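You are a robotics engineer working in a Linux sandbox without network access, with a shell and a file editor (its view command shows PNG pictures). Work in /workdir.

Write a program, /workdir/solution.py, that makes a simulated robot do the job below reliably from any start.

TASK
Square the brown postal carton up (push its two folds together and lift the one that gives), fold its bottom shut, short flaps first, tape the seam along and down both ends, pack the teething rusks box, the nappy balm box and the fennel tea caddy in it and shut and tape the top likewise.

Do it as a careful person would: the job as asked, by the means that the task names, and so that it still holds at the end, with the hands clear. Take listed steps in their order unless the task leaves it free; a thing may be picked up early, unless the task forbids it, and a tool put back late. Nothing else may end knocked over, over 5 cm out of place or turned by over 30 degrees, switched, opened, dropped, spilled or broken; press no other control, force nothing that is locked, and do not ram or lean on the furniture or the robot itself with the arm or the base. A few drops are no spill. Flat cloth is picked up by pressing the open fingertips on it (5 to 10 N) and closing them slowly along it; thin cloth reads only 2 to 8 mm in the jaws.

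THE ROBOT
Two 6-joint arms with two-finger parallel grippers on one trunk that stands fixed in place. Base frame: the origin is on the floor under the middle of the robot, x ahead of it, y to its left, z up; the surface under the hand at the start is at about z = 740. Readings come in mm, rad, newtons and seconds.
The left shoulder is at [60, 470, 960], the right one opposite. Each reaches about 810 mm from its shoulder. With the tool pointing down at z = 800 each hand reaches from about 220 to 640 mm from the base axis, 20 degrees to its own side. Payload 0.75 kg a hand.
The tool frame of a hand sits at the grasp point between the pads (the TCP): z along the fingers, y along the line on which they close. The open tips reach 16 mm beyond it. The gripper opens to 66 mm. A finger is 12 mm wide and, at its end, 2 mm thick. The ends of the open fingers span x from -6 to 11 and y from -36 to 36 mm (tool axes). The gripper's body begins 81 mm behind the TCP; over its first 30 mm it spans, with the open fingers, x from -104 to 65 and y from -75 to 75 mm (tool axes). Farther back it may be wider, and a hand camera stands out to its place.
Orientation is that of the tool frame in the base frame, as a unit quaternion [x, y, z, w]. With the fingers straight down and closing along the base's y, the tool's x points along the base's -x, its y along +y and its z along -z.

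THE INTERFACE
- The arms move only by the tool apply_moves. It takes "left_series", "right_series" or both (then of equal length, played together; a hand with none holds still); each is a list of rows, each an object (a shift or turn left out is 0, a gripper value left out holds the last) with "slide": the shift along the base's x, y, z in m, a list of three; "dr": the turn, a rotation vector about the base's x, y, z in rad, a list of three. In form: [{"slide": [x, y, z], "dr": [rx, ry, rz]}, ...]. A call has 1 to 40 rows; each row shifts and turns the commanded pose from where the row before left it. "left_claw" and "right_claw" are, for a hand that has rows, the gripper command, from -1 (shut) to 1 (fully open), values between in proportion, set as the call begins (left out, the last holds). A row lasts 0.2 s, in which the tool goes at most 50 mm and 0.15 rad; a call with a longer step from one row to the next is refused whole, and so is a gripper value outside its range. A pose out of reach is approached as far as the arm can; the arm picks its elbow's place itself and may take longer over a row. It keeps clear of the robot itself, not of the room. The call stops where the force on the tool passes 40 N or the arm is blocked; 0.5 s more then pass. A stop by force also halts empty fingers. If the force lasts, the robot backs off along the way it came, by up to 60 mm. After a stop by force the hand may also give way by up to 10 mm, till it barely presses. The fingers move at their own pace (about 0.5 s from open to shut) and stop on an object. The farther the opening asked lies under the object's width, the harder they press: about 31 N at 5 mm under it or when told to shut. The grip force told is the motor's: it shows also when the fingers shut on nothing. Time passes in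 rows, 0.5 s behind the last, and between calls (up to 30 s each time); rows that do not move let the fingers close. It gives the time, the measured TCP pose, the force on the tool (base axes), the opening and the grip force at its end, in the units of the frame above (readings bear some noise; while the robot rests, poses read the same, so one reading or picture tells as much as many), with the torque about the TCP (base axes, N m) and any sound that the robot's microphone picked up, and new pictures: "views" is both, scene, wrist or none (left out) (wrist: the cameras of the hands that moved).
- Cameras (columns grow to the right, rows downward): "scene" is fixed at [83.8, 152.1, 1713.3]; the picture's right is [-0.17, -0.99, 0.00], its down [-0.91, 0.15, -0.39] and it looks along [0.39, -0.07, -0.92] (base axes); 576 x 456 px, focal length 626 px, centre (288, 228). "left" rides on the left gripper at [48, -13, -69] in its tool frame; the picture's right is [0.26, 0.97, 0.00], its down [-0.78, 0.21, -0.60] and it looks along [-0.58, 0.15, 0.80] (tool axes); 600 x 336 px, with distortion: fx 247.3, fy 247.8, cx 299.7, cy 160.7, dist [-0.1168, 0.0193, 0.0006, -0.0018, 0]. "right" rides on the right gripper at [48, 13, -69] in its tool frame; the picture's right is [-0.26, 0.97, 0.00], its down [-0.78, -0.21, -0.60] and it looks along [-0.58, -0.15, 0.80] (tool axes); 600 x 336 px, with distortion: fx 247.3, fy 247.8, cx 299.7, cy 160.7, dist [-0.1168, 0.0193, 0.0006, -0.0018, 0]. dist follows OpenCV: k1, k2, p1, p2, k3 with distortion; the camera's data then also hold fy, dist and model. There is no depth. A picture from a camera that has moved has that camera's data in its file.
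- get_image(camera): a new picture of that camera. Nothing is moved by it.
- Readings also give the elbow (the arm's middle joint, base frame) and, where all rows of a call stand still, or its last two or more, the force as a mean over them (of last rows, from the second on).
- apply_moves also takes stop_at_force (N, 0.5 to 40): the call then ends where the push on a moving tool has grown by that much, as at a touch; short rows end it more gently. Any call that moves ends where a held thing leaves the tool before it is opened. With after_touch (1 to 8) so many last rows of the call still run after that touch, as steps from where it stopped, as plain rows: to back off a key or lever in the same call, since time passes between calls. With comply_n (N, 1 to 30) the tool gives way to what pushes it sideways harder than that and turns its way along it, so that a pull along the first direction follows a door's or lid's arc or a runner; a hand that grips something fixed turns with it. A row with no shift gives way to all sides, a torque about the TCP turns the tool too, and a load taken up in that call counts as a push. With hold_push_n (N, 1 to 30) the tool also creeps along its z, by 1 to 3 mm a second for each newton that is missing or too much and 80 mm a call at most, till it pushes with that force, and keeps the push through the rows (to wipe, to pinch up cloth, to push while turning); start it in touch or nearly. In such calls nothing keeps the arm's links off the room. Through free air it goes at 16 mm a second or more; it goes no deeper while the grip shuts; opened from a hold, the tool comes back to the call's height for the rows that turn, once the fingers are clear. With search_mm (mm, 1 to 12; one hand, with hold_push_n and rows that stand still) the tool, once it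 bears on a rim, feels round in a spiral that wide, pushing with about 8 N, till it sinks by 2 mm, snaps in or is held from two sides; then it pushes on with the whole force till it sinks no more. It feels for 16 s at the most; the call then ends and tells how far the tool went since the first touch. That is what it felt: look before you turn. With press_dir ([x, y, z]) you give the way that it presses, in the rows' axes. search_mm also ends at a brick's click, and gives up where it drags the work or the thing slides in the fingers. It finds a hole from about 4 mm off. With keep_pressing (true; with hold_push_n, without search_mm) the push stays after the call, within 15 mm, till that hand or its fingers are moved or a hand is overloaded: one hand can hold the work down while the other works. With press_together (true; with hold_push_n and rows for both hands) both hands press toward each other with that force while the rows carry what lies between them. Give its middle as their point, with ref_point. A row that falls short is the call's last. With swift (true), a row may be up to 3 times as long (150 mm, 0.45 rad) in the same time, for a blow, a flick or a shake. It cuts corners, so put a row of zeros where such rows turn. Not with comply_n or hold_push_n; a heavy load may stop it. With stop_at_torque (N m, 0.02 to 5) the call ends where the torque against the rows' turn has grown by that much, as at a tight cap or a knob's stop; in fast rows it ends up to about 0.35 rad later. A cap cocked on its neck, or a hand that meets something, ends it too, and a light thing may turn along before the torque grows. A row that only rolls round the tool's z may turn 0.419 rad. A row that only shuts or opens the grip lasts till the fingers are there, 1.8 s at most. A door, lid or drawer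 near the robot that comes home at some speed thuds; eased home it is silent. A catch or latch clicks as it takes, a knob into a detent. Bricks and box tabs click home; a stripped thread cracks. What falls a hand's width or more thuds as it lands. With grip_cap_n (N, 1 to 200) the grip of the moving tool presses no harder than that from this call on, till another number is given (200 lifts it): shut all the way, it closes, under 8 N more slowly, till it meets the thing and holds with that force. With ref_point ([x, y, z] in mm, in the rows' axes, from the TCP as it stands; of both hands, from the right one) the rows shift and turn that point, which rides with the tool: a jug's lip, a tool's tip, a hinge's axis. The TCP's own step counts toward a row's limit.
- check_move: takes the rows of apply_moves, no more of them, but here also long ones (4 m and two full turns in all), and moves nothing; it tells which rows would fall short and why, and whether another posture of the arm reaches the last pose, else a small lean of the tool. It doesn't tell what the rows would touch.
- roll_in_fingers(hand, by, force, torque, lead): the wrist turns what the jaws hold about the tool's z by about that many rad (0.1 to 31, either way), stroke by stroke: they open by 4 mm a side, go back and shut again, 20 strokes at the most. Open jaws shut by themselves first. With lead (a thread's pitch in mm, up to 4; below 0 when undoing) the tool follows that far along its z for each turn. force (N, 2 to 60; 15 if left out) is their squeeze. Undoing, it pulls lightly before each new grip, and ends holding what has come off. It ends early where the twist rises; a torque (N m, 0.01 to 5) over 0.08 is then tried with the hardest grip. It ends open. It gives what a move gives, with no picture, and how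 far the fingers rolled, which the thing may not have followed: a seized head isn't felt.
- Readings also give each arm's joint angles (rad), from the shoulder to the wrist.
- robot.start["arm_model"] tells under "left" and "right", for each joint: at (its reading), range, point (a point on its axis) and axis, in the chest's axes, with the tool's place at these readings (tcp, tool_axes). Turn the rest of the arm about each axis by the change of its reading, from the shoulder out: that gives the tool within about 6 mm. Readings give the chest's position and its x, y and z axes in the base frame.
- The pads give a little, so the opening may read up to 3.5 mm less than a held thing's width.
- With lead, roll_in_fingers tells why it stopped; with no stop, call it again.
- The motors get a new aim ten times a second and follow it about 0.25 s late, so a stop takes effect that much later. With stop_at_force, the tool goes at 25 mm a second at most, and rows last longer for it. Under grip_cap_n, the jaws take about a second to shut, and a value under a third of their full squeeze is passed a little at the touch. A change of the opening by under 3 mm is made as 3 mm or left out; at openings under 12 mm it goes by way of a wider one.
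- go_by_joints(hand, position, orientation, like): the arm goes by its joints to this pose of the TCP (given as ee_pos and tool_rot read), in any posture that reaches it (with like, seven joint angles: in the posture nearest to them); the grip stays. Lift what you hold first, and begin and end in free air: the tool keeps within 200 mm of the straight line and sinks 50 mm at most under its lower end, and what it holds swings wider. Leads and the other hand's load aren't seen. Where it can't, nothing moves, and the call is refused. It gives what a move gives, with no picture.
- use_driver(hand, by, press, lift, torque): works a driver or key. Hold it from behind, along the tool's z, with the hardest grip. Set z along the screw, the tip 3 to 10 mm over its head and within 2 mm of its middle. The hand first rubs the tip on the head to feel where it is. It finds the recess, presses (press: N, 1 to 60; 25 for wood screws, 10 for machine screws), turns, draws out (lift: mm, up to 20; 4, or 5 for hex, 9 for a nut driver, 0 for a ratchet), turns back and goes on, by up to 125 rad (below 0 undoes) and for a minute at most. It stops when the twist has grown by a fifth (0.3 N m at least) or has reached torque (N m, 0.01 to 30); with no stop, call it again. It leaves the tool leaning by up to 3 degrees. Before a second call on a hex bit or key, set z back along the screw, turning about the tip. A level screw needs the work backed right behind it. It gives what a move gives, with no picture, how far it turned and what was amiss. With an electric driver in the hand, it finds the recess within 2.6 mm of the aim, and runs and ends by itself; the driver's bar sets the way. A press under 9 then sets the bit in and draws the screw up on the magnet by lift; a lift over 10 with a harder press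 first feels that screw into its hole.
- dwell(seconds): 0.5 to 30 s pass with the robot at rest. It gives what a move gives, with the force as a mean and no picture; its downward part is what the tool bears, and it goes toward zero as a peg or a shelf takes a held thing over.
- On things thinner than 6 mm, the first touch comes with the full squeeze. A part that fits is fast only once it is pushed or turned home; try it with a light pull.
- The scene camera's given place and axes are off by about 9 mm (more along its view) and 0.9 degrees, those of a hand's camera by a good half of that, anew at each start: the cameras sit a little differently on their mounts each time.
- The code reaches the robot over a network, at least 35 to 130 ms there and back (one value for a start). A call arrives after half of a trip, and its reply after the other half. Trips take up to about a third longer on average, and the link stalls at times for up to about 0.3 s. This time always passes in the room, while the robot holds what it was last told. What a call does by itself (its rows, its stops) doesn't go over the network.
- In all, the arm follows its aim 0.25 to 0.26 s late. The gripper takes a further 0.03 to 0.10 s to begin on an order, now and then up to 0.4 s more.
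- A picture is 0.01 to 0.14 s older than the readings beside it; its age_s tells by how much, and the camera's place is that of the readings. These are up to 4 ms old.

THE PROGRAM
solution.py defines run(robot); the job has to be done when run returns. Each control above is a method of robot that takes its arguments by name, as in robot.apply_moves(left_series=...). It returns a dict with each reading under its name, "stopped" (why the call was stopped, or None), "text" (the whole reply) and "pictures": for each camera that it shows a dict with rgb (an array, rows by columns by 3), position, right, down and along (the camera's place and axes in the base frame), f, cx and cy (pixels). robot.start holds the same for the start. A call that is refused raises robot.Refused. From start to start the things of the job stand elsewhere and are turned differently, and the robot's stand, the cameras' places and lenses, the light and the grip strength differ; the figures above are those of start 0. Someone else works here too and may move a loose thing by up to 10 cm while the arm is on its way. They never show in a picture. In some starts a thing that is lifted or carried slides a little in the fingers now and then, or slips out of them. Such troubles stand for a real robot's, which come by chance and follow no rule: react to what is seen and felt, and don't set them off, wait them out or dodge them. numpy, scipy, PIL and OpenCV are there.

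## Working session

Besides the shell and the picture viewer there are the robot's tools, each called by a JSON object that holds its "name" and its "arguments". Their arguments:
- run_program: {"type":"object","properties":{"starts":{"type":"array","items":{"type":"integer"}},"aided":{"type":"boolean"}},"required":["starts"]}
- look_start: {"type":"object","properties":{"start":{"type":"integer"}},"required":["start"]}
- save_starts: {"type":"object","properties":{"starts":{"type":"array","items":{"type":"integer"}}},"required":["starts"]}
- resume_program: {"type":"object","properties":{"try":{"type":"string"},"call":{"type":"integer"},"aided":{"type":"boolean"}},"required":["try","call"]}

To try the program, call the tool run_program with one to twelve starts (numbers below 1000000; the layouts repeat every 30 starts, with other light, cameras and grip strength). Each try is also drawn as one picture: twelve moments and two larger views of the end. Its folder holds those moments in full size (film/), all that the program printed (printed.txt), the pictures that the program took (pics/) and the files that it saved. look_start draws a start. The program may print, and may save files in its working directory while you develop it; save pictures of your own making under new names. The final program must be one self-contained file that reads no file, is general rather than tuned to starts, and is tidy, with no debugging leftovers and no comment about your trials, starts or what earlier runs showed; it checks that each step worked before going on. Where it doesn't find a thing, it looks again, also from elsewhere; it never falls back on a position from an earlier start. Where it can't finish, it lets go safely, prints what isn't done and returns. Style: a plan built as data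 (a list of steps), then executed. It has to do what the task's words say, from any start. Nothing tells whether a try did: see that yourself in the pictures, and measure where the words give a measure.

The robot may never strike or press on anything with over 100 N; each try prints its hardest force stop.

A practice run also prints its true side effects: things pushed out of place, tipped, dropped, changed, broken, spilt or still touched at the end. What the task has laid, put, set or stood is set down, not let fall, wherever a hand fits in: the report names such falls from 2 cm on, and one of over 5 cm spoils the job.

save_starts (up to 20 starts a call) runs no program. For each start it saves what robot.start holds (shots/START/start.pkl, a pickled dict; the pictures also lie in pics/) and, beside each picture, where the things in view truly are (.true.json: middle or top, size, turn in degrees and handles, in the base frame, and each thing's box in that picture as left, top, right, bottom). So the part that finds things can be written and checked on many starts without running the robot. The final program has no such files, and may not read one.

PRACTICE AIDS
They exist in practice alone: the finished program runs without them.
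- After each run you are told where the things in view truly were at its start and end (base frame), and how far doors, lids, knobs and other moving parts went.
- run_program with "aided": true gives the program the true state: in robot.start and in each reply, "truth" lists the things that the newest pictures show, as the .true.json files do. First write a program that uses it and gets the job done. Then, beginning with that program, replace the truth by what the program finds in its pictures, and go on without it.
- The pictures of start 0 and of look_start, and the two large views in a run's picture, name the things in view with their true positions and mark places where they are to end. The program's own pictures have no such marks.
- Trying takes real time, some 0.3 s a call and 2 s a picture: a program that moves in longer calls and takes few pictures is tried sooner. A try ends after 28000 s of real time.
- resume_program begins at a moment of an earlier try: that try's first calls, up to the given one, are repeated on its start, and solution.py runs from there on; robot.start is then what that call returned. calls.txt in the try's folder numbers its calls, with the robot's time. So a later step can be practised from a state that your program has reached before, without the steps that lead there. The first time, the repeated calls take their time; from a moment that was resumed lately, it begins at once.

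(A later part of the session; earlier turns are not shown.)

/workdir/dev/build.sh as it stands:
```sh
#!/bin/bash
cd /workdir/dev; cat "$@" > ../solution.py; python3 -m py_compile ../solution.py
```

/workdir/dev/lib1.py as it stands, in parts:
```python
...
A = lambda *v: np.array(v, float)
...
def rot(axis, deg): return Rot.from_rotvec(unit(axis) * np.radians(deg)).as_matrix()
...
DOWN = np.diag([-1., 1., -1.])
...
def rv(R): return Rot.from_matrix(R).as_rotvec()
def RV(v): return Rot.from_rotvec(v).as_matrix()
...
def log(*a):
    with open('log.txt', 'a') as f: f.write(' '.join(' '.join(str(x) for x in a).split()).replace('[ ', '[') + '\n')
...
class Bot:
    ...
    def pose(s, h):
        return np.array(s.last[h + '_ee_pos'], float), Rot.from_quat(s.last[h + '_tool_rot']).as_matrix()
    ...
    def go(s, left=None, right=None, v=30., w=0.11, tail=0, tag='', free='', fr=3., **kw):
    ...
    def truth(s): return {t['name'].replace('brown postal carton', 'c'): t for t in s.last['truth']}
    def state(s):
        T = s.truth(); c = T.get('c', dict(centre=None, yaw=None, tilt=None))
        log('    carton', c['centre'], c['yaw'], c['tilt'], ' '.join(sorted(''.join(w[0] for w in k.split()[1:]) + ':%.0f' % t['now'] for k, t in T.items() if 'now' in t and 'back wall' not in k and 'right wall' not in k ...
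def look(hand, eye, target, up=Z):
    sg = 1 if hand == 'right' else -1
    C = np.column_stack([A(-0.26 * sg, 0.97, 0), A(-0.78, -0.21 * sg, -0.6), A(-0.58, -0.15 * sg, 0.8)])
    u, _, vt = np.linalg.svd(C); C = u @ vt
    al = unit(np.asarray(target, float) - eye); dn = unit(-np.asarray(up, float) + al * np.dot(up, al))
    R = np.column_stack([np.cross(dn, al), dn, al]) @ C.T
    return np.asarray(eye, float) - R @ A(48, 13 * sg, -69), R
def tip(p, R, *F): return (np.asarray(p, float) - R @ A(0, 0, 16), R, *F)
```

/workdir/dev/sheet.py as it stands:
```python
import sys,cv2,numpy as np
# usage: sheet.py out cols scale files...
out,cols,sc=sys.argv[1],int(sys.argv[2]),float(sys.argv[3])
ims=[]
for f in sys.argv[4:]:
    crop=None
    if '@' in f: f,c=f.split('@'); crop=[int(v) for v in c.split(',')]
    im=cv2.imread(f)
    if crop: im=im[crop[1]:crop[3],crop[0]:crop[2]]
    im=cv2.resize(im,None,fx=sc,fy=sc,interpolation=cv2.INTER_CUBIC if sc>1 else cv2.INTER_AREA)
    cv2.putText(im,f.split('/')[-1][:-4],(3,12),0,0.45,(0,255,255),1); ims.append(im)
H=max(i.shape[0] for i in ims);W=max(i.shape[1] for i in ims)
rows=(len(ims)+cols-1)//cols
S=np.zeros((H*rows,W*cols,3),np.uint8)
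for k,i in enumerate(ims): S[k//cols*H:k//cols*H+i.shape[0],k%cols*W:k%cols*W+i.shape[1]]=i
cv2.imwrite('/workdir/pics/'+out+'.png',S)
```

```bash
cd /workdir
cat > dev/gun.py <<'E'
ROLLER = A(142.5, -51.5, 0); GRIP = A(-75, -17.5, -7); GUN_W = 3.0
def gunR(nose, pitch): return rot(np.cross(Z, nose), pitch) @ np.column_stack([nose, Z, np.cross(nose, Z)])
def gunat(p, Rg, *F): return (p + Rg @ (GRIP - ROLLER), Rg @ DOWN, *F)
def pick_gun(b):
    g = b.truth()['red tape gun']; log(g); Rg = rot(Z, g['yaw']); p = A(*g['centre']) + Rg @ ROLLER
    b.go(right=gunat(p + 130 * Z, Rg), right_claw=1, free='r', views='wrist', tail=1)
    b.go(right=gunat(p + 45 * Z, Rg), free='r', v=20, tail=1)
    b.go(right=gunat(p, Rg), v=10, tail=1)
    b.go(right=gunat(p, Rg), right_claw=-1, tail=4); log(b.last['right_grip_width'], b.last['right_grasp_force'])
    b.go(right=gunat(p + 120 * Z, Rg), v=12, tail=3, views='both'); log(b.truth().get('red tape gun'))
    return p, Rg
def gunerr(b):
    g = b.truth().get('red tape gun'); p, R = b.pose('right'); Rg = R @ DOWN
    if g: log('   gun', Rg.T @ (A(*g['centre']) - p) + GRIP, g['yaw'], g['tilt'], 'w', b.last['right_grip_width'], [(k, t['centre']) for k, t in b.truth().items() if 'tape' in k and 'gun' not in k])
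E
cat > dev/m.py <<'E'
def run(robot):
    b = Bot(robot); b.more = 1
    b.go(left=([330, 350, 1000], DOWN), right=([380, -250, 1000], DOWN), views='scene', left_claw=-1, right_claw=1, free='lr')
    p, Rg = pick_gun(b); gunerr(b)
    S = A(540, -100, 755 + 12); n = X
    b.go(right=gunat(S + 100 * Z, gunR(n, 30)), v=15, w=.06, views='both', tail=2); gunerr(b)
    b.go(left=look('left', S + A(-20, 150, 110), S + A(-20, 0, 110)), views='wrist', free='l', tail=1)
    b.go(left=look('left', S + A(-90, 190, 90), S + A(-90, 0, 20)), free='l')
    b.go(right=gunat(S + 25 * Z, gunR(n, 30)), v=10, tail=2, free='r')
    for dz in (5, -5, -15):
        b.go(right=gunat(S + dz * Z, gunR(n, 30)), v=4, tail=2); gunerr(b)
    for dx in (30, 80, 150):
        b.go(right=gunat(S - 15 * Z - dx * X, gunR(n, 30)), left=(None, None), v=6, tail=2, views='both'); gunerr(b); b.state()
    b.go(right=gunat(S + 40 * Z - 160 * X, gunR(n, 30)), left=(None, None), v=6, tail=2, views='both'); gunerr(b); b.state()
    for pt in (60, 90, 110):
        b.go(right=gunat(S + 40 * Z - 160 * X, gunR(n, pt)), left=(None, None), v=12, w=.05, tail=2, views='both'); gunerr(b); b.state()
E
dev/build.sh lib1.py sq.py gun.py m.py
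```

```text
(no output)
```

{"name": "run_program", "arguments": {"starts": [5], "aided": true}}

```text
start 5: the program crashed; ended at 20 s after 7 calls; force stops 0; side effects: parcel gun is still touched; parcel gun does not stay where it was left; picture: runs/026_start5/film.png
truly, at the start (base frame, mm): brown postal carton middle [446.0, 0.0, 742.0], turned -89.0 degrees; teething rusks box middle [556.0, 310.0, 779.0], turned -95.0 degrees; brown postal carton inside top [401.0, -1.0, 828.0], turned -89.0 degrees; nappy balm box middle [382.0, 325.0, 761.0], turned -91.0 degrees; fennel tea caddy middle [469.0, 317.0, 780.0], turned -95.0 degrees; brown postal carton front bottom flap middle [352.0, -2.0, 742.0], turned to 0.0 degrees (shut 90.0, open 0.0); brown postal carton left bottom flap middle [355.0, 33.0, 749.0], turned to 0.0 degrees (shut 90.0, open 0.0); brown postal carton back bottom flap middle [356.0, -172.0, 752.0], turned to 0.0 degrees (shut 90.0, open 0.0); brown postal carton left wall middle [445.0, 35.0, 749.0], turned to 2.0 degrees (shut 90.0, open 0.0); brown postal carton back wall middle [450.0, -170.0, 752.0], turned to 178.0 degrees (shut 90.0, open 0.0); brown postal carton left top flap middle [535.0, 38.0, 749.0], turned to 0.0 degrees (shut 90.0, open 0.0); brown postal carton front top flap middle [540.0, 3.0, 742.0], turned to 0.0 degrees (shut 90.0, open 0.0); brown postal carton back top flap middle [544.0, -167.0, 752.0], turned to 0.0 degrees (shut 90.0, open 0.0); cream goods tray middle [471.0, 317.0, 747.0], turned -95.0 degrees
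truly, at the end (base frame, mm): brown postal carton middle [408.0, 24.0, 742.0], turned -75.0 degrees; teething rusks box middle [556.0, 310.0, 779.0], turned -95.0 degrees; brown postal carton inside top [365.0, 12.0, 828.0], turned -75.0 degrees; nappy balm box middle [382.0, 325.0, 761.0], turned -91.0 degrees; fennel tea caddy middle [469.0, 317.0, 780.0], turned -95.0 degrees; red tape gun middle [444.0, -54.0, 977.0], turned 41.0 degrees; brown postal carton back bottom flap middle [362.0, -165.0, 752.0], turned to 0.0 degrees (shut 90.0, open 0.0); brown postal carton back wall middle [453.0, -140.0, 752.0], turned to 178.0 degrees (shut 90.0, open 0.0); brown postal carton front bottom flap middle [317.0, -1.0, 742.0], turned to 0.0 degrees (shut 90.0, open 0.0); cream goods tray middle [471.0, 317.0, 747.0], turned -95.0 degrees; brown postal carton left bottom flap middle [312.0, 34.0, 749.0], turned to 0.0 degrees (shut 90.0, open 0.0); brown postal carton left wall middle [399.0, 58.0, 749.0], turned to 2.0 degrees (shut 90.0, open 0.0); brown postal carton back top flap middle [543.0, -115.0, 751.0], turned to 0.2 degrees (shut 90.0, open 0.0); brown postal carton front top flap middle [498.0, 48.0, 742.0], turned to 0.0 degrees (shut 90.0, open 0.0); brown postal carton left top flap middle [485.0, 81.0, 749.0], turned to 0.0 degrees (shut 90.0, open 0.0)
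truly, parts that move: brown postal carton front bottom flap turns from 90 (shut) to 0 (open) degrees: 0 at the start, 0 to 0 on the way, 0 at the end; brown postal carton left bottom flap turns from 90 (shut) to 0 (open) degrees: 0 at the start, 0 to 0 on the way, 0 at the end; brown postal carton back bottom flap turns from 90 (shut) to 0 (open) degrees: 0 at the start, 0 to 0 on the way, 0 at the end; brown postal carton left wall turns from 90 (shut) to 0 (open) degrees: 2 at the start, 2 to 2 on the way, 2 at the end; brown postal carton back wall turns from 90 (shut) to 0 (open) degrees: 178 at the start, 178 to 178 on the way, 178 at the end; brown postal carton left top flap turns from 90 (shut) to 0 (open) degrees: 0 at the start, 0 to 0 on the way, 0 at the end; brown postal carton front top flap turns from 90 (shut) to 0 (open) degrees: 0 at the start, 0 to 0 on the way, 0 at the end; brown postal carton back top flap turns from 90 (shut) to 0 (open) degrees: 0 at the start, 0 to 0.2 on the way, 0.2 at the end
Traceback (most recent call last):
  File "solution.py", line 184, in run
    b.go(left=look('left', S + A(-20, 150, 110), S + A(-20, 0, 110)), views='wrist', free='l', tail=1)
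    ~~~~^^^^^^^^^^^^^^^^^^^^^^^^^^^^^^^^^^^^^^^^^^^^^^^^^^^^^^^^^^^^^^^^^^^^^^^^^^^^^^^^^^^^^^^^^^^^^^
  File "solution.py", line 84, in go
    if q1 is None: log('!! reach', tag, h, p); raise RuntimeError('reach ' + tag)
                                               ^^^^^^^^^^^^^^^^^^^^^^^^^^^^^^^^^^
RuntimeError: reach
```

```bash
cd /workdir; dev/L 3 | grep -v '^[0-9]* l '; ls runs/026*/pics | grep png | tr '\n' ' '
```

```text
{'name': 'red tape gun', 'centre': [534.0, -415.0, 769.0], 'size': [307.0, 125.0, 58.0], 'yaw': 15.0, 'tilt': 0, 'foot_top_z': [740.0, 798.0], 'handles': [[448.0, -457.0, 769.0]]}
2 r [464 -452 893] e [-1.7 -1.1 0.6] 0.3 F [-8 0 0] w 65.9 q [2 16 102 0 62 -13]
3 r [467 -452 807] e [1. -0.9 -0.2] 0.3 F [3 0 4] w 65.9 q [2 25 106 0 48 -13]
4 r [464 -452 762] e [-1.6 -0.6 0.5] 0.5 F [-2 0 3] w 65.9 q [3 31 107 0 42 -12]
5 r [463 -452 762] e [-2.7 -0.5 -0.5] 0.3 F [-2 0 4] w 22.6 q [3 31 107 0 42 -12]
22.6 33.0
6 r [462 -451 875] e [-3.8 -0.1 -6.9] 1.0 F [2 -1 -10] w 21.7 q [3 18 103 0 60 -12]
{'name': 'red tape gun', 'centre': [532.0, -420.0, 839.0], 'size': [307.0, 125.0, 58.0], 'yaw': 11.0, 'tilt': 30, 'foot_top_z': [736.0, 942.0], 'handles': [[456.0, -453.0, 886.0]]}
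gun [1.1 -5.4 -41.8] 11.0 30 w 21.7 []
7 r [367 -93 999] e [-1.6 0.3 -6.5] 3.0 F [1 0 0] w 21.7 q [30 19 119 112 70 -19]
gun [1.4 6.7 -45.3] 41.0 110 w 21.7 []
!! joints left [493.8 17.5 895. ] [27.8 65.1 63.2 111.1 89.3 20.9] [29.9 70.5 56.7 118.2 88.9 23. ]
!! reach left [519.6 -35. 878.4]
000_left.png 000_right.png 000_scene.png 001_scene.png 002_right.png 007_right.png 007_scene.png 008_right.png 008_scene.png 
```

```bash
cd /workdir; P=runs/026_start5/pics; python3 dev/sheet.py a 2 1 $P/002_right.png $P/007_right.png $P/008_right.png $P/008_scene.png@0,60,576,400
```

```text
(no output)
```

View /workdir/pics/a.png

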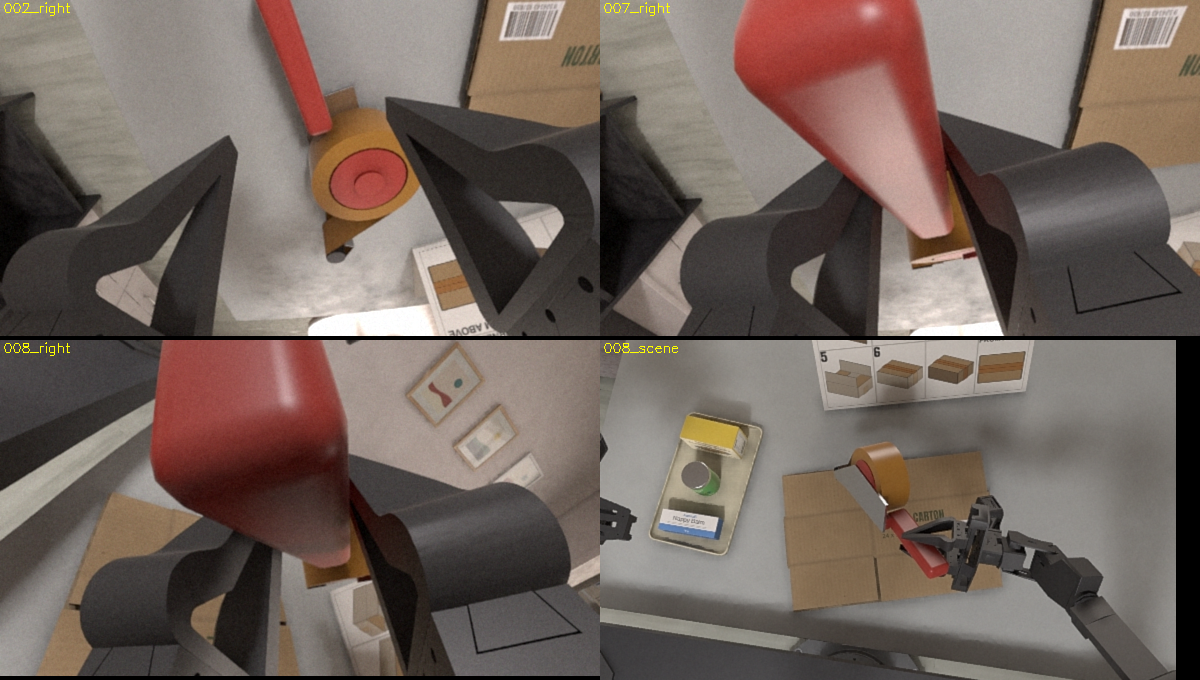

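```bash
cd /workdir
cat > dev/m.py <<'E'
def run(robot):
    b = Bot(robot); b.quiet = 1
    b.go(left=([330, 350, 1000], DOWN), right=([380, -250, 1000], DOWN), views='scene', left_claw=-1, right_claw=1, free='lr')
    for gx, al, zt in [(-46, 0, 4), (-46, 0, 16), (-35, 25, 4), (-65, 45, 5)]:
        g = b.truth()['red tape gun']; Rg = rot(Z, g['yaw']); p = A(*g['centre'][:2], 740 + zt) + Rg @ A(gx, -17.5, 0); R = rot(Rg[:, 1], -al) @ Rg @ DOWN
        log('==', gx, al, zt, g['centre'], g['yaw'], g['tilt'])
        b.go(right=tip(p + 130 * Z, R), right_claw=.5, free='r', tail=1); b.go(right=tip(p + 60 * Z, R), free='r', v=20, tail=1)
        b.go(right=tip(p, R), v=10, tail=1); b.go(right=tip(p, R), right_claw=-1, tail=4)
        for dz, t in ((40, 0), (100, 0), (170, 0), (170, 25)):
            b.go(right=tip(p + dz * Z, R, 4 * Z), v=12, tail=t); g = b.truth()['red tape gun']; log(dz, g['tilt'], g['foot_top_z'], b.last['right_grip_width'], b.last['right_grasp_force'], b.last['right_force'], b.last['right_ft_torque'])
        b.go(right=tip(p, R), v=8, tail=1); b.go(right=tip(p, R), right_claw=.5, tail=3); b.go(right=tip(p + 130 * Z, R), views='scene')
E
dev/build.sh lib1.py sq.py gun.py m.py
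```

```text
(no output)
```

{"name": "run_program", "arguments": {"starts": [5], "aided": true}}

```text
start 5: the program ran to its end; ended at 104 s after 45 calls; force stops 0; side effects: none; picture: runs/027_start5/film.png
truly, at the start (base frame, mm): brown postal carton middle [446.0, 0.0, 742.0], turned -89.0 degrees; teething rusks box middle [556.0, 310.0, 779.0], turned -95.0 degrees; brown postal carton inside top [401.0, -1.0, 828.0], turned -89.0 degrees; nappy balm box middle [382.0, 325.0, 761.0], turned -91.0 degrees; fennel tea caddy middle [469.0, 317.0, 780.0], turned -95.0 degrees; brown postal carton front bottom flap middle [352.0, -2.0, 742.0], turned to 0.0 degrees (shut 90.0, open 0.0); brown postal carton left bottom flap middle [355.0, 33.0, 749.0], turned to 0.0 degrees (shut 90.0, open 0.0); brown postal carton back bottom flap middle [356.0, -172.0, 752.0], turned to 0.0 degrees (shut 90.0, open 0.0); brown postal carton left wall middle [445.0, 35.0, 749.0], turned to 2.0 degrees (shut 90.0, open 0.0); brown postal carton back wall middle [450.0, -170.0, 752.0], turned to 178.0 degrees (shut 90.0, open 0.0); brown postal carton left top flap middle [535.0, 38.0, 749.0], turned to 0.0 degrees (shut 90.0, open 0.0); brown postal carton front top flap middle [540.0, 3.0, 742.0], turned to 0.0 degrees (shut 90.0, open 0.0); brown postal carton back top flap middle [544.0, -167.0, 752.0], turned to 0.0 degrees (shut 90.0, open 0.0); cream goods tray middle [471.0, 317.0, 747.0], turned -95.0 degrees
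truly, at the end (base frame, mm): brown postal carton middle [446.0, 0.0, 742.0], turned -89.0 degrees; teething rusks box middle [556.0, 310.0, 779.0], turned -95.0 degrees; brown postal carton inside top [401.0, -1.0, 828.0], turned -89.0 degrees; nappy balm box middle [382.0, 325.0, 761.0], turned -91.0 degrees; fennel tea caddy middle [469.0, 317.0, 780.0], turned -95.0 degrees; red tape gun middle [542.0, -434.0, 769.0], turned 0.0 degrees; cream goods tray middle [471.0, 317.0, 747.0], turned -95.0 degrees; brown postal carton back wall middle [450.0, -170.0, 752.0], turned to 178.0 degrees (shut 90.0, open 0.0); brown postal carton back top flap middle [544.0, -167.0, 752.0], turned to 0.0 degrees (shut 90.0, open 0.0); brown postal carton back bottom flap middle [356.0, -172.0, 752.0], turned to 0.0 degrees (shut 90.0, open 0.0); brown postal carton left bottom flap middle [355.0, 33.0, 749.0], turned to 0.0 degrees (shut 90.0, open 0.0); brown postal carton left wall middle [445.0, 35.0, 749.0], turned to 2.0 degrees (shut 90.0, open 0.0); brown postal carton front bottom flap middle [352.0, -2.0, 742.0], turned to 0.0 degrees (shut 90.0, open 0.0)
truly, parts that move: brown postal carton front bottom flap turns from 90 (shut) to 0 (open) degrees: 0 at the start, 0 to 0 on the way, 0 at the end; brown postal carton left bottom flap turns from 90 (shut) to 0 (open) degrees: 0 at the start, 0 to 0 on the way, 0 at the end; brown postal carton back bottom flap turns from 90 (shut) to 0 (open) degrees: 0 at the start, 0 to 0 on the way, 0 at the end; brown postal carton left wall turns from 90 (shut) to 0 (open) degrees: 2 at the start, 2 to 2 on the way, 2 at the end; brown postal carton back wall turns from 90 (shut) to 0 (open) degrees: 178 at the start, 178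 to 178 on the way, 178 at the end; brown postal carton left top flap turns from 90 (shut) to 0 (open) degrees: 0 at the start, 0 to 0 on the way, 0 at the end; brown postal carton front top flap turns from 90 (shut) to 0 (open) degrees: 0 at the start, 0 to 0 on the way, 0 at the end; brown postal carton back top flap turns from 90 (shut) to 0 (open) degrees: 0 at the start, 0 to 0 on the way, 0 at the end
```

```bash
cd /workdir; dev/L
```

```text
== -46 0 4 [534.0, -415.0, 769.0] 15.0 0
40 11 [738.0, 853.0] 21.9 32.7 [0.5, 0.2, -11.3] [-0.03, -0.03, -0.01]
100 30 [734.0, 942.0] 21.7 33.7 [1.3, 0.1, -10.2] [-0.05, -0.06, -0.04]
170 36 [786.0, 1017.0] 21.7 33.3 [2.6, 0.3, -11.4] [-0.25, 0.06, 0.04]
170 36 [789.0, 1019.0] 21.7 32.7 [2.2, 0.7, -7.8] [-0.19, 0.13, 0.02]
== -46 0 16 [537.0, -421.0, 769.0] 9.0 0
40 11 [738.0, 854.0] 21.9 32.3 [1.0, 0.5, -11.6] [-0.2, 0.09, 0.12]
100 22 [761.0, 931.0] 21.7 31.4 [1.8, -0.1, -11.0] [-0.17, 0.08, 0.06]
170 23 [824.0, 1003.0] 21.7 31.5 [2.3, 0.9, -10.3] [-0.15, 0.08, 0.02]
170 23 [828.0, 1005.0] 21.7 32.1 [3.1, 0.2, -8.5] [-0.17, 0.12, 0.01]
== -35 25 4 [539.0, -427.0, 769.0] 3.0 0
40 11 [738.0, 857.0] 21.9 33.0 [2.6, 0.0, -11.6] [-0.05, 0.18, -0.02]
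100 12 [794.0, 917.0] 21.9 32.6 [1.6, -0.1, -11.5] [0.0, 0.09, -0.06]
170 12 [863.0, 987.0] 21.9 33.2 [1.7, 0.2, -10.9] [-0.02, 0.08, -0.01]
170 12 [866.0, 989.0] 21.9 33.5 [5.4, 1.0, -9.2] [-0.17, 0.24, 0.01]
== -65 45 5 [542.0, -434.0, 769.0] 0.0 0
!! joints right [465.7 -451.5 886.3] [3.7 3.5 132.5 -26.1 4.4 28.2] [4. 2.4 137.6 30.1 -5.7 -27.1]
40 0 [740.0, 798.0] 0.0 25.7 [0.1, 0.0, -5.9] [-0.03, -0.17, 0.08]
100 0 [740.0, 798.0] 0.0 26.4 [1.9, 1.4, -6.5] [-0.05, -0.19, 0.04]
!! joints right [465.7 -451.5 903. ] [4. 1.5 137.3 37.1 -4.7 -34.2] [4. -0.5 136.6 69.5 -3. -66.7]
170 0 [740.0, 798.0] 0.0 25.5 [1.7, 0.2, -5.1] [0.01, -0.21, 0.02]
170 0 [740.0, 798.0] 0.0 25.7 [1.9, 1.3, -1.7] [-0.12, 0.09, -0.02]
!! joints right [465.7 -451.5 903.1] [4. -1.7 136. -75.1 2.9 77.9] [4. -0.5 136.6 -109.9 3. 112.7]
```

```bash
cd /workdir
cat > dev/gun.py <<'E'
ROLLER = A(142.5, -51.5, 0); GRIP = A(-44, -17.5, 2); GRIP_R = rot(Y, -12) @ DOWN
def gunR(nose, pitch): return rot(np.cross(Z, nose), pitch) @ np.column_stack([nose, Z, np.cross(nose, Z)])
def gunat(p, Rg, *F): return (p + Rg @ (GRIP - ROLLER), Rg @ GRIP_R, *F)
def slerp(R0, R1, t): return RV(rv(R1 @ R0.T) * t) @ R0
def raise_path(p, Rg):
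    R1 = gunR(Rg[:, 0], 70); W = []
    for t in np.linspace(0, 1, 13):
        R = slerp(Rg, R1, t); c = R[2, 2]
        W.append(gunat(A(p[0], p[1], 740 + 29 * c + 12 * np.sqrt(1 - c * c) + max(0, 0.6 - c) * 150) - Rg[:, 0] * 110 * t, R))
    return W
def pick_gun(b):
    g = b.truth()['red tape gun']; Rg = rot(Z, g['yaw']); p = A(*g['centre']) + Rg @ ROLLER
    b.go(right=gunat(p + 130 * Z, Rg), right_claw=.6, free='r', tail=1)
    b.go(right=gunat(p + 45 * Z, Rg), free='r', v=20, tail=1)
    b.go(right=gunat(p, Rg), v=10, tail=1)
    b.go(right=gunat(p, Rg), right_claw=-1, tail=4)
    W = raise_path(p, Rg)
    for k in (1, 5, 9): b.go(right=W[k:k + 4], v=12, w=.06, tail=1); gunerr(b)
    return p, Rg
def gunerr(b):
    g = b.truth().get('red tape gun'); p, R = b.pose('right'); Rg = R @ GRIP_R.T
    if g: log('   gun', Rg.T @ (A(*g['centre']) - p) + GRIP, 'h', Rg.T @ (A(*g['handles'][0]) - p) + GRIP - A(-93.7, -17.5, 0), g['yaw'], g['tilt'], g['foot_top_z'], 'w', b.last['right_grip_width'], [(k, t['centre']) for k, t in b.truth().items() if 'tape' in k and 'gun' not in k])
E
cat > dev/m.py <<'E'
def run(robot):
    b = Bot(robot)
    b.go(left=([330, 350, 1000], DOWN), right=([380, -250, 1000], DOWN), views='scene', left_claw=1, right_claw=1, free='lr')
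    p, Rg = pick_gun(b)
    S = A(520, -100, 755 + 12); n = X; pt = 50
    b.go(right=gunat(S + 100 * Z, gunR(n, pt)), left=look('left', A(440, 120, 900), S + A(-60, 0, 40)), v=15, w=.06, views='both', tail=2, free='lr'); gunerr(b)
    b.go(right=gunat(S + 25 * Z, gunR(n, pt)), v=10, tail=2, free='r'); gunerr(b)
    for dz in (10, 0, -10):
        b.go(right=gunat(S + dz * Z, gunR(n, pt)), v=4, tail=2); gunerr(b)
    b.quiet = 0
    for dx in (30, 80, 150):
        b.go(right=gunat(S - 10 * Z - dx * X, gunR(n, pt)), left=(None, None), v=6, tail=2, views='both'); gunerr(b); b.state()
    b.go(right=gunat(S + 40 * Z - 160 * X, gunR(n, pt)), left=(None, None), v=6, tail=2, views='both'); gunerr(b); b.state()
    for pt in (80, 110):
        b.go(right=gunat(S + 40 * Z - 160 * X, gunR(n, pt)), left=(None, None), v=12, w=.05, tail=2, views='both'); gunerr(b); b.state()
E
dev/build.sh lib1.py sq.py gun.py m.py
```

```text
(no output)
```

{"name": "run_program", "arguments": {"starts": [5], "aided": true}}

```text
start 5: the program ran to its end; ended at 53 s after 19 calls; force stops 0; side effects: parcel gun is still touched; parcel left is still touched; picture: runs/028_start5/film.png
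truly, at the start (base frame, mm): brown postal carton middle [446.0, 0.0, 742.0], turned -89.0 degrees; teething rusks box middle [556.0, 310.0, 779.0], turned -95.0 degrees; brown postal carton inside top [401.0, -1.0, 828.0], turned -89.0 degrees; nappy balm box middle [382.0, 325.0, 761.0], turned -91.0 degrees; fennel tea caddy middle [469.0, 317.0, 780.0], turned -95.0 degrees; brown postal carton front bottom flap middle [352.0, -2.0, 742.0], turned to 0.0 degrees (shut 90.0, open 0.0); brown postal carton left bottom flap middle [355.0, 33.0, 749.0], turned to 0.0 degrees (shut 90.0, open 0.0); brown postal carton back bottom flap middle [356.0, -172.0, 752.0], turned to 0.0 degrees (shut 90.0, open 0.0); brown postal carton left wall middle [445.0, 35.0, 749.0], turned to 2.0 degrees (shut 90.0, open 0.0); brown postal carton back wall middle [450.0, -170.0, 752.0], turned to 178.0 degrees (shut 90.0, open 0.0); brown postal carton left top flap middle [535.0, 38.0, 749.0], turned to 0.0 degrees (shut 90.0, open 0.0); brown postal carton front top flap middle [540.0, 3.0, 742.0], turned to 0.0 degrees (shut 90.0, open 0.0); brown postal carton back top flap middle [544.0, -167.0, 752.0], turned to 0.0 degrees (shut 90.0, open 0.0); cream goods tray middle [471.0, 317.0, 747.0], turned -95.0 degrees
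truly, at the end (base frame, mm): teething rusks box middle [556.0, 310.0, 779.0], turned -95.0 degrees; brown postal carton inside top [402.0, -3.0, 828.0], turned -89.0 degrees; nappy balm box middle [382.0, 325.0, 761.0], turned -91.0 degrees; fennel tea caddy middle [469.0, 317.0, 780.0], turned -95.0 degrees; red tape gun middle [461.0, -104.0, 931.0], turned 179.0 degrees; brown postal carton left wall middle [446.0, 33.0, 749.0], turned to 2.0 degrees (shut 90.0, open 0.0); brown postal carton left top flap middle [536.0, 35.0, 749.0], turned to 0.0 degrees (shut 90.0, open 0.0); brown postal carton left bottom flap middle [356.0, 32.0, 749.0], turned to 0.0 degrees (shut 90.0, open 0.0); brown postal carton front top flap middle [541.0, 0.0, 742.0], turned to 0.0 degrees (shut 90.0, open 0.0); brown postal carton front bottom flap middle [353.0, -3.0, 742.0], turned to 0.0 degrees (shut 90.0, open 0.0); brown postal carton back wall middle [450.0, -172.0, 752.0], turned to 178.0 degrees (shut 90.0, open 0.0); brown postal carton back top flap middle [544.0, -170.0, 751.0], turned to 0.4 degrees (shut 90.0, open 0.0); brown postal carton back bottom flap middle [356.0, -173.0, 751.0], turned to 0.4 degrees (shut 90.0, open 0.0); cream goods tray middle [471.0, 317.0, 747.0], turned -95.0 degrees; postal carton leaflet middle [802.0, -68.0, 873.0], turned -76.0 degrees
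truly, parts that move: brown postal carton front bottom flap turns from 90 (shut) to 0 (open) degrees: 0 at the start, 0 to 0 on the way, 0 at the end; brown postal carton left bottom flap turns from 90 (shut) to 0 (open) degrees: 0 at the start, 0 to 0 on the way, 0 at the end; brown postal carton back bottom flap turns from 90 (shut) to 0 (open) degrees: 0 at the start, 0 to 0.4 on the way, 0.4 at the end; brown postal carton left wall turns from 90 (shut) to 0 (open) degrees: 2 at the start, 2 to 2 on the way, 2 at the end; brown postal carton back wall turns from 90 (shut) to 0 (open) degrees: 178 at the start, 178 to 178 on the way, 178 at the end; brown postal carton left top flap turns from 90 (shut) to 0 (open) degrees: 0 at the start, 0 to 0 on the way, 0 at the end; brown postal carton front top flap turns from 90 (shut) to 0 (open) degrees: 0 at the start, 0 to 0 on the way, 0 at the end; brown postal carton back top flap turns from 90 (shut) to 0 (open) degrees: 0 at the start, 0 to 0.4 on the way, 0.4 at the end
```

```bash
cd /workdir; dev/L 6 | grep -v '^[0-9]* l '; ls runs/028*/pics | grep png | tr '\n' ' '
```

```text
5 r [495 -444 771] e [-1. -1.2 0.4] 0.5 F [0 0 6]
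6 r [478 -410 850] e [-3.5 -0.5 -3.1] 0.8 F [-11 0 -3]
gun [4. -1.5 4.3] h [3.5 5.8 3.5] -4.0 33 [732.0, 948.0] w 21.7 []
7 r [504 -420 933] e [-2.7 -2.4 -4.1] 1.5 F [-13 3 -3]
gun [1.5 1.4 5.5] h [0.4 6.4 5.5] -9.0 63 [751.0, 1069.0] w 21.7 []
8 r [546 -468 1025] e [-2.8 -1.4 -3.9] 1.5 F [-16 6 -3]
gun [-2.1 0.7 5.1] h [-2.5 4.6 6.1] 16.0 90 [826.0, 1156.0] w 21.7 []
9 r [424 -102 1021] e [-1.8 0. -11. ] 2.6 F [7 3 -8]
gun [2.2 7.1 4.9] h [1. 14.1 4.4] 0.0 91 [836.0, 1162.0] w 21.7 []
10 r [426 -102 959] e [-0.7 -0.4 2. ] 0.2 F [0 0 0]
gun [3.5 8.6 5.6] h [2.3 15.5 4.5] 0.0 91 [778.0, 1101.0] w 21.7 []
11 r [425 -102 941] e [-1.2 -0.2 -0.8] 0.5 F [-2 -2 0]
gun [3.2 8.4 4.9] h [1.9 16.1 3.9] 0.0 91 [760.0, 1083.0] w 21.7 []
12 r [425 -102 932] e [-1.2 0. 0.3] 0.4 F [-1 0 1]
gun [3.2 9.6 5. ] h [2. 16.1 4.1] 0.0 91 [751.0, 1074.0] w 21.7 []
13 r [426 -102 926] e [-0.7 0.3 4.6] 1.6 F [-3 -2 3]
gun [3.8 8.9 5.8] h [2.5 15.7 4. ] 0.0 91 [748.0, 1069.0] w 21.7 []
14 r [398 -103 925] e [1.4 -1. 3.5] 2.4 F [8 3 -8]
gun [4. 9.6 5.3] h [3.4 15.7 3.9] 0.0 91 [748.0, 1067.0] w 21.7 []
carton None None None lw:2
15 r [349 -103 925] e [2.5 -0.7 3.5] 2.6 F [8 4 -8]
gun [4.7 10.1 5.6] h [4. 16.5 3.2] -1.0 91 [748.0, 1067.0] w 21.7 []
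carton None None None lw:2
16 r [278 -102 926] e [1.4 -0.1 3.9] 2.2 F [6 4 -9]
gun [4.9 10.2 5.1] h [5. 16.8 2.7] -1.0 91 [748.0, 1067.0] w 21.7 []
carton None None None lw:2
17 r [267 -103 971] e [0.4 -1.2 -1.1] 0.5 F [6 6 -11]
gun [4.1 9.2 4.6] h [3.5 17.2 3.2] -1.0 91 [790.0, 1112.0] w 21.7 []
carton None None None lw:2
18 r [362 -103 997] e [0.5 -0.6 0.7] 1.0 F [-9 -4 -2]
gun [-2.6 5.5 3.2] h [-3.4 13.7 3.8] 3.0 90 [802.0, 1121.0] w 21.7 []
carton None None None lw:2
19 r [455 -103 972] e [-0.5 -0.7 1.9] 2.0 F [-10 -4 -1]
gun [-6.3 0.9 3. ] h [-7.2 8.6 4.7] 179.0 90 [766.0, 1097.0] w 21.7 []
carton None None None lw:2
000_left.png 000_right.png 000_scene.png 001_scene.png 011_left.png 011_right.png 011_scene.png 017_left.png 017_right.png 017_scene.png 018_left.png 018_right.png 018_scene.png 019_left.png 019_right.png 019_scene.png 020_left.png 020_right.png 020_scene.png 021_left.png 021_right.png 021_scene.png 022_left.png 022_right.png 022_scene.png 
```

```bash
cd /workdir; ls dev runs | head -80
```

```text
dev:
L
build.sh
cfg.py
e1.py
e2.py
e3.py
e4.py
e5.py
fitj.py
fitk.py
gaps.py
gun.py
lib0.py
lib1.py
m.py
plot.py
sheet.py
sq.py

runs:
002_start1
003_start0
004_start0
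005_start0
006_start0
006_start1
007_start0
008_start0
009_start3
010_start3
011_start3
012_start3
013_start5
014_start5
015_start5
016_start5
017_start3
017_start5
018_start5
019_start5
020_start5
021_start5
022_start5
023_start5
024_start5
025_start5
026_start5
027_start5
028_start5
```

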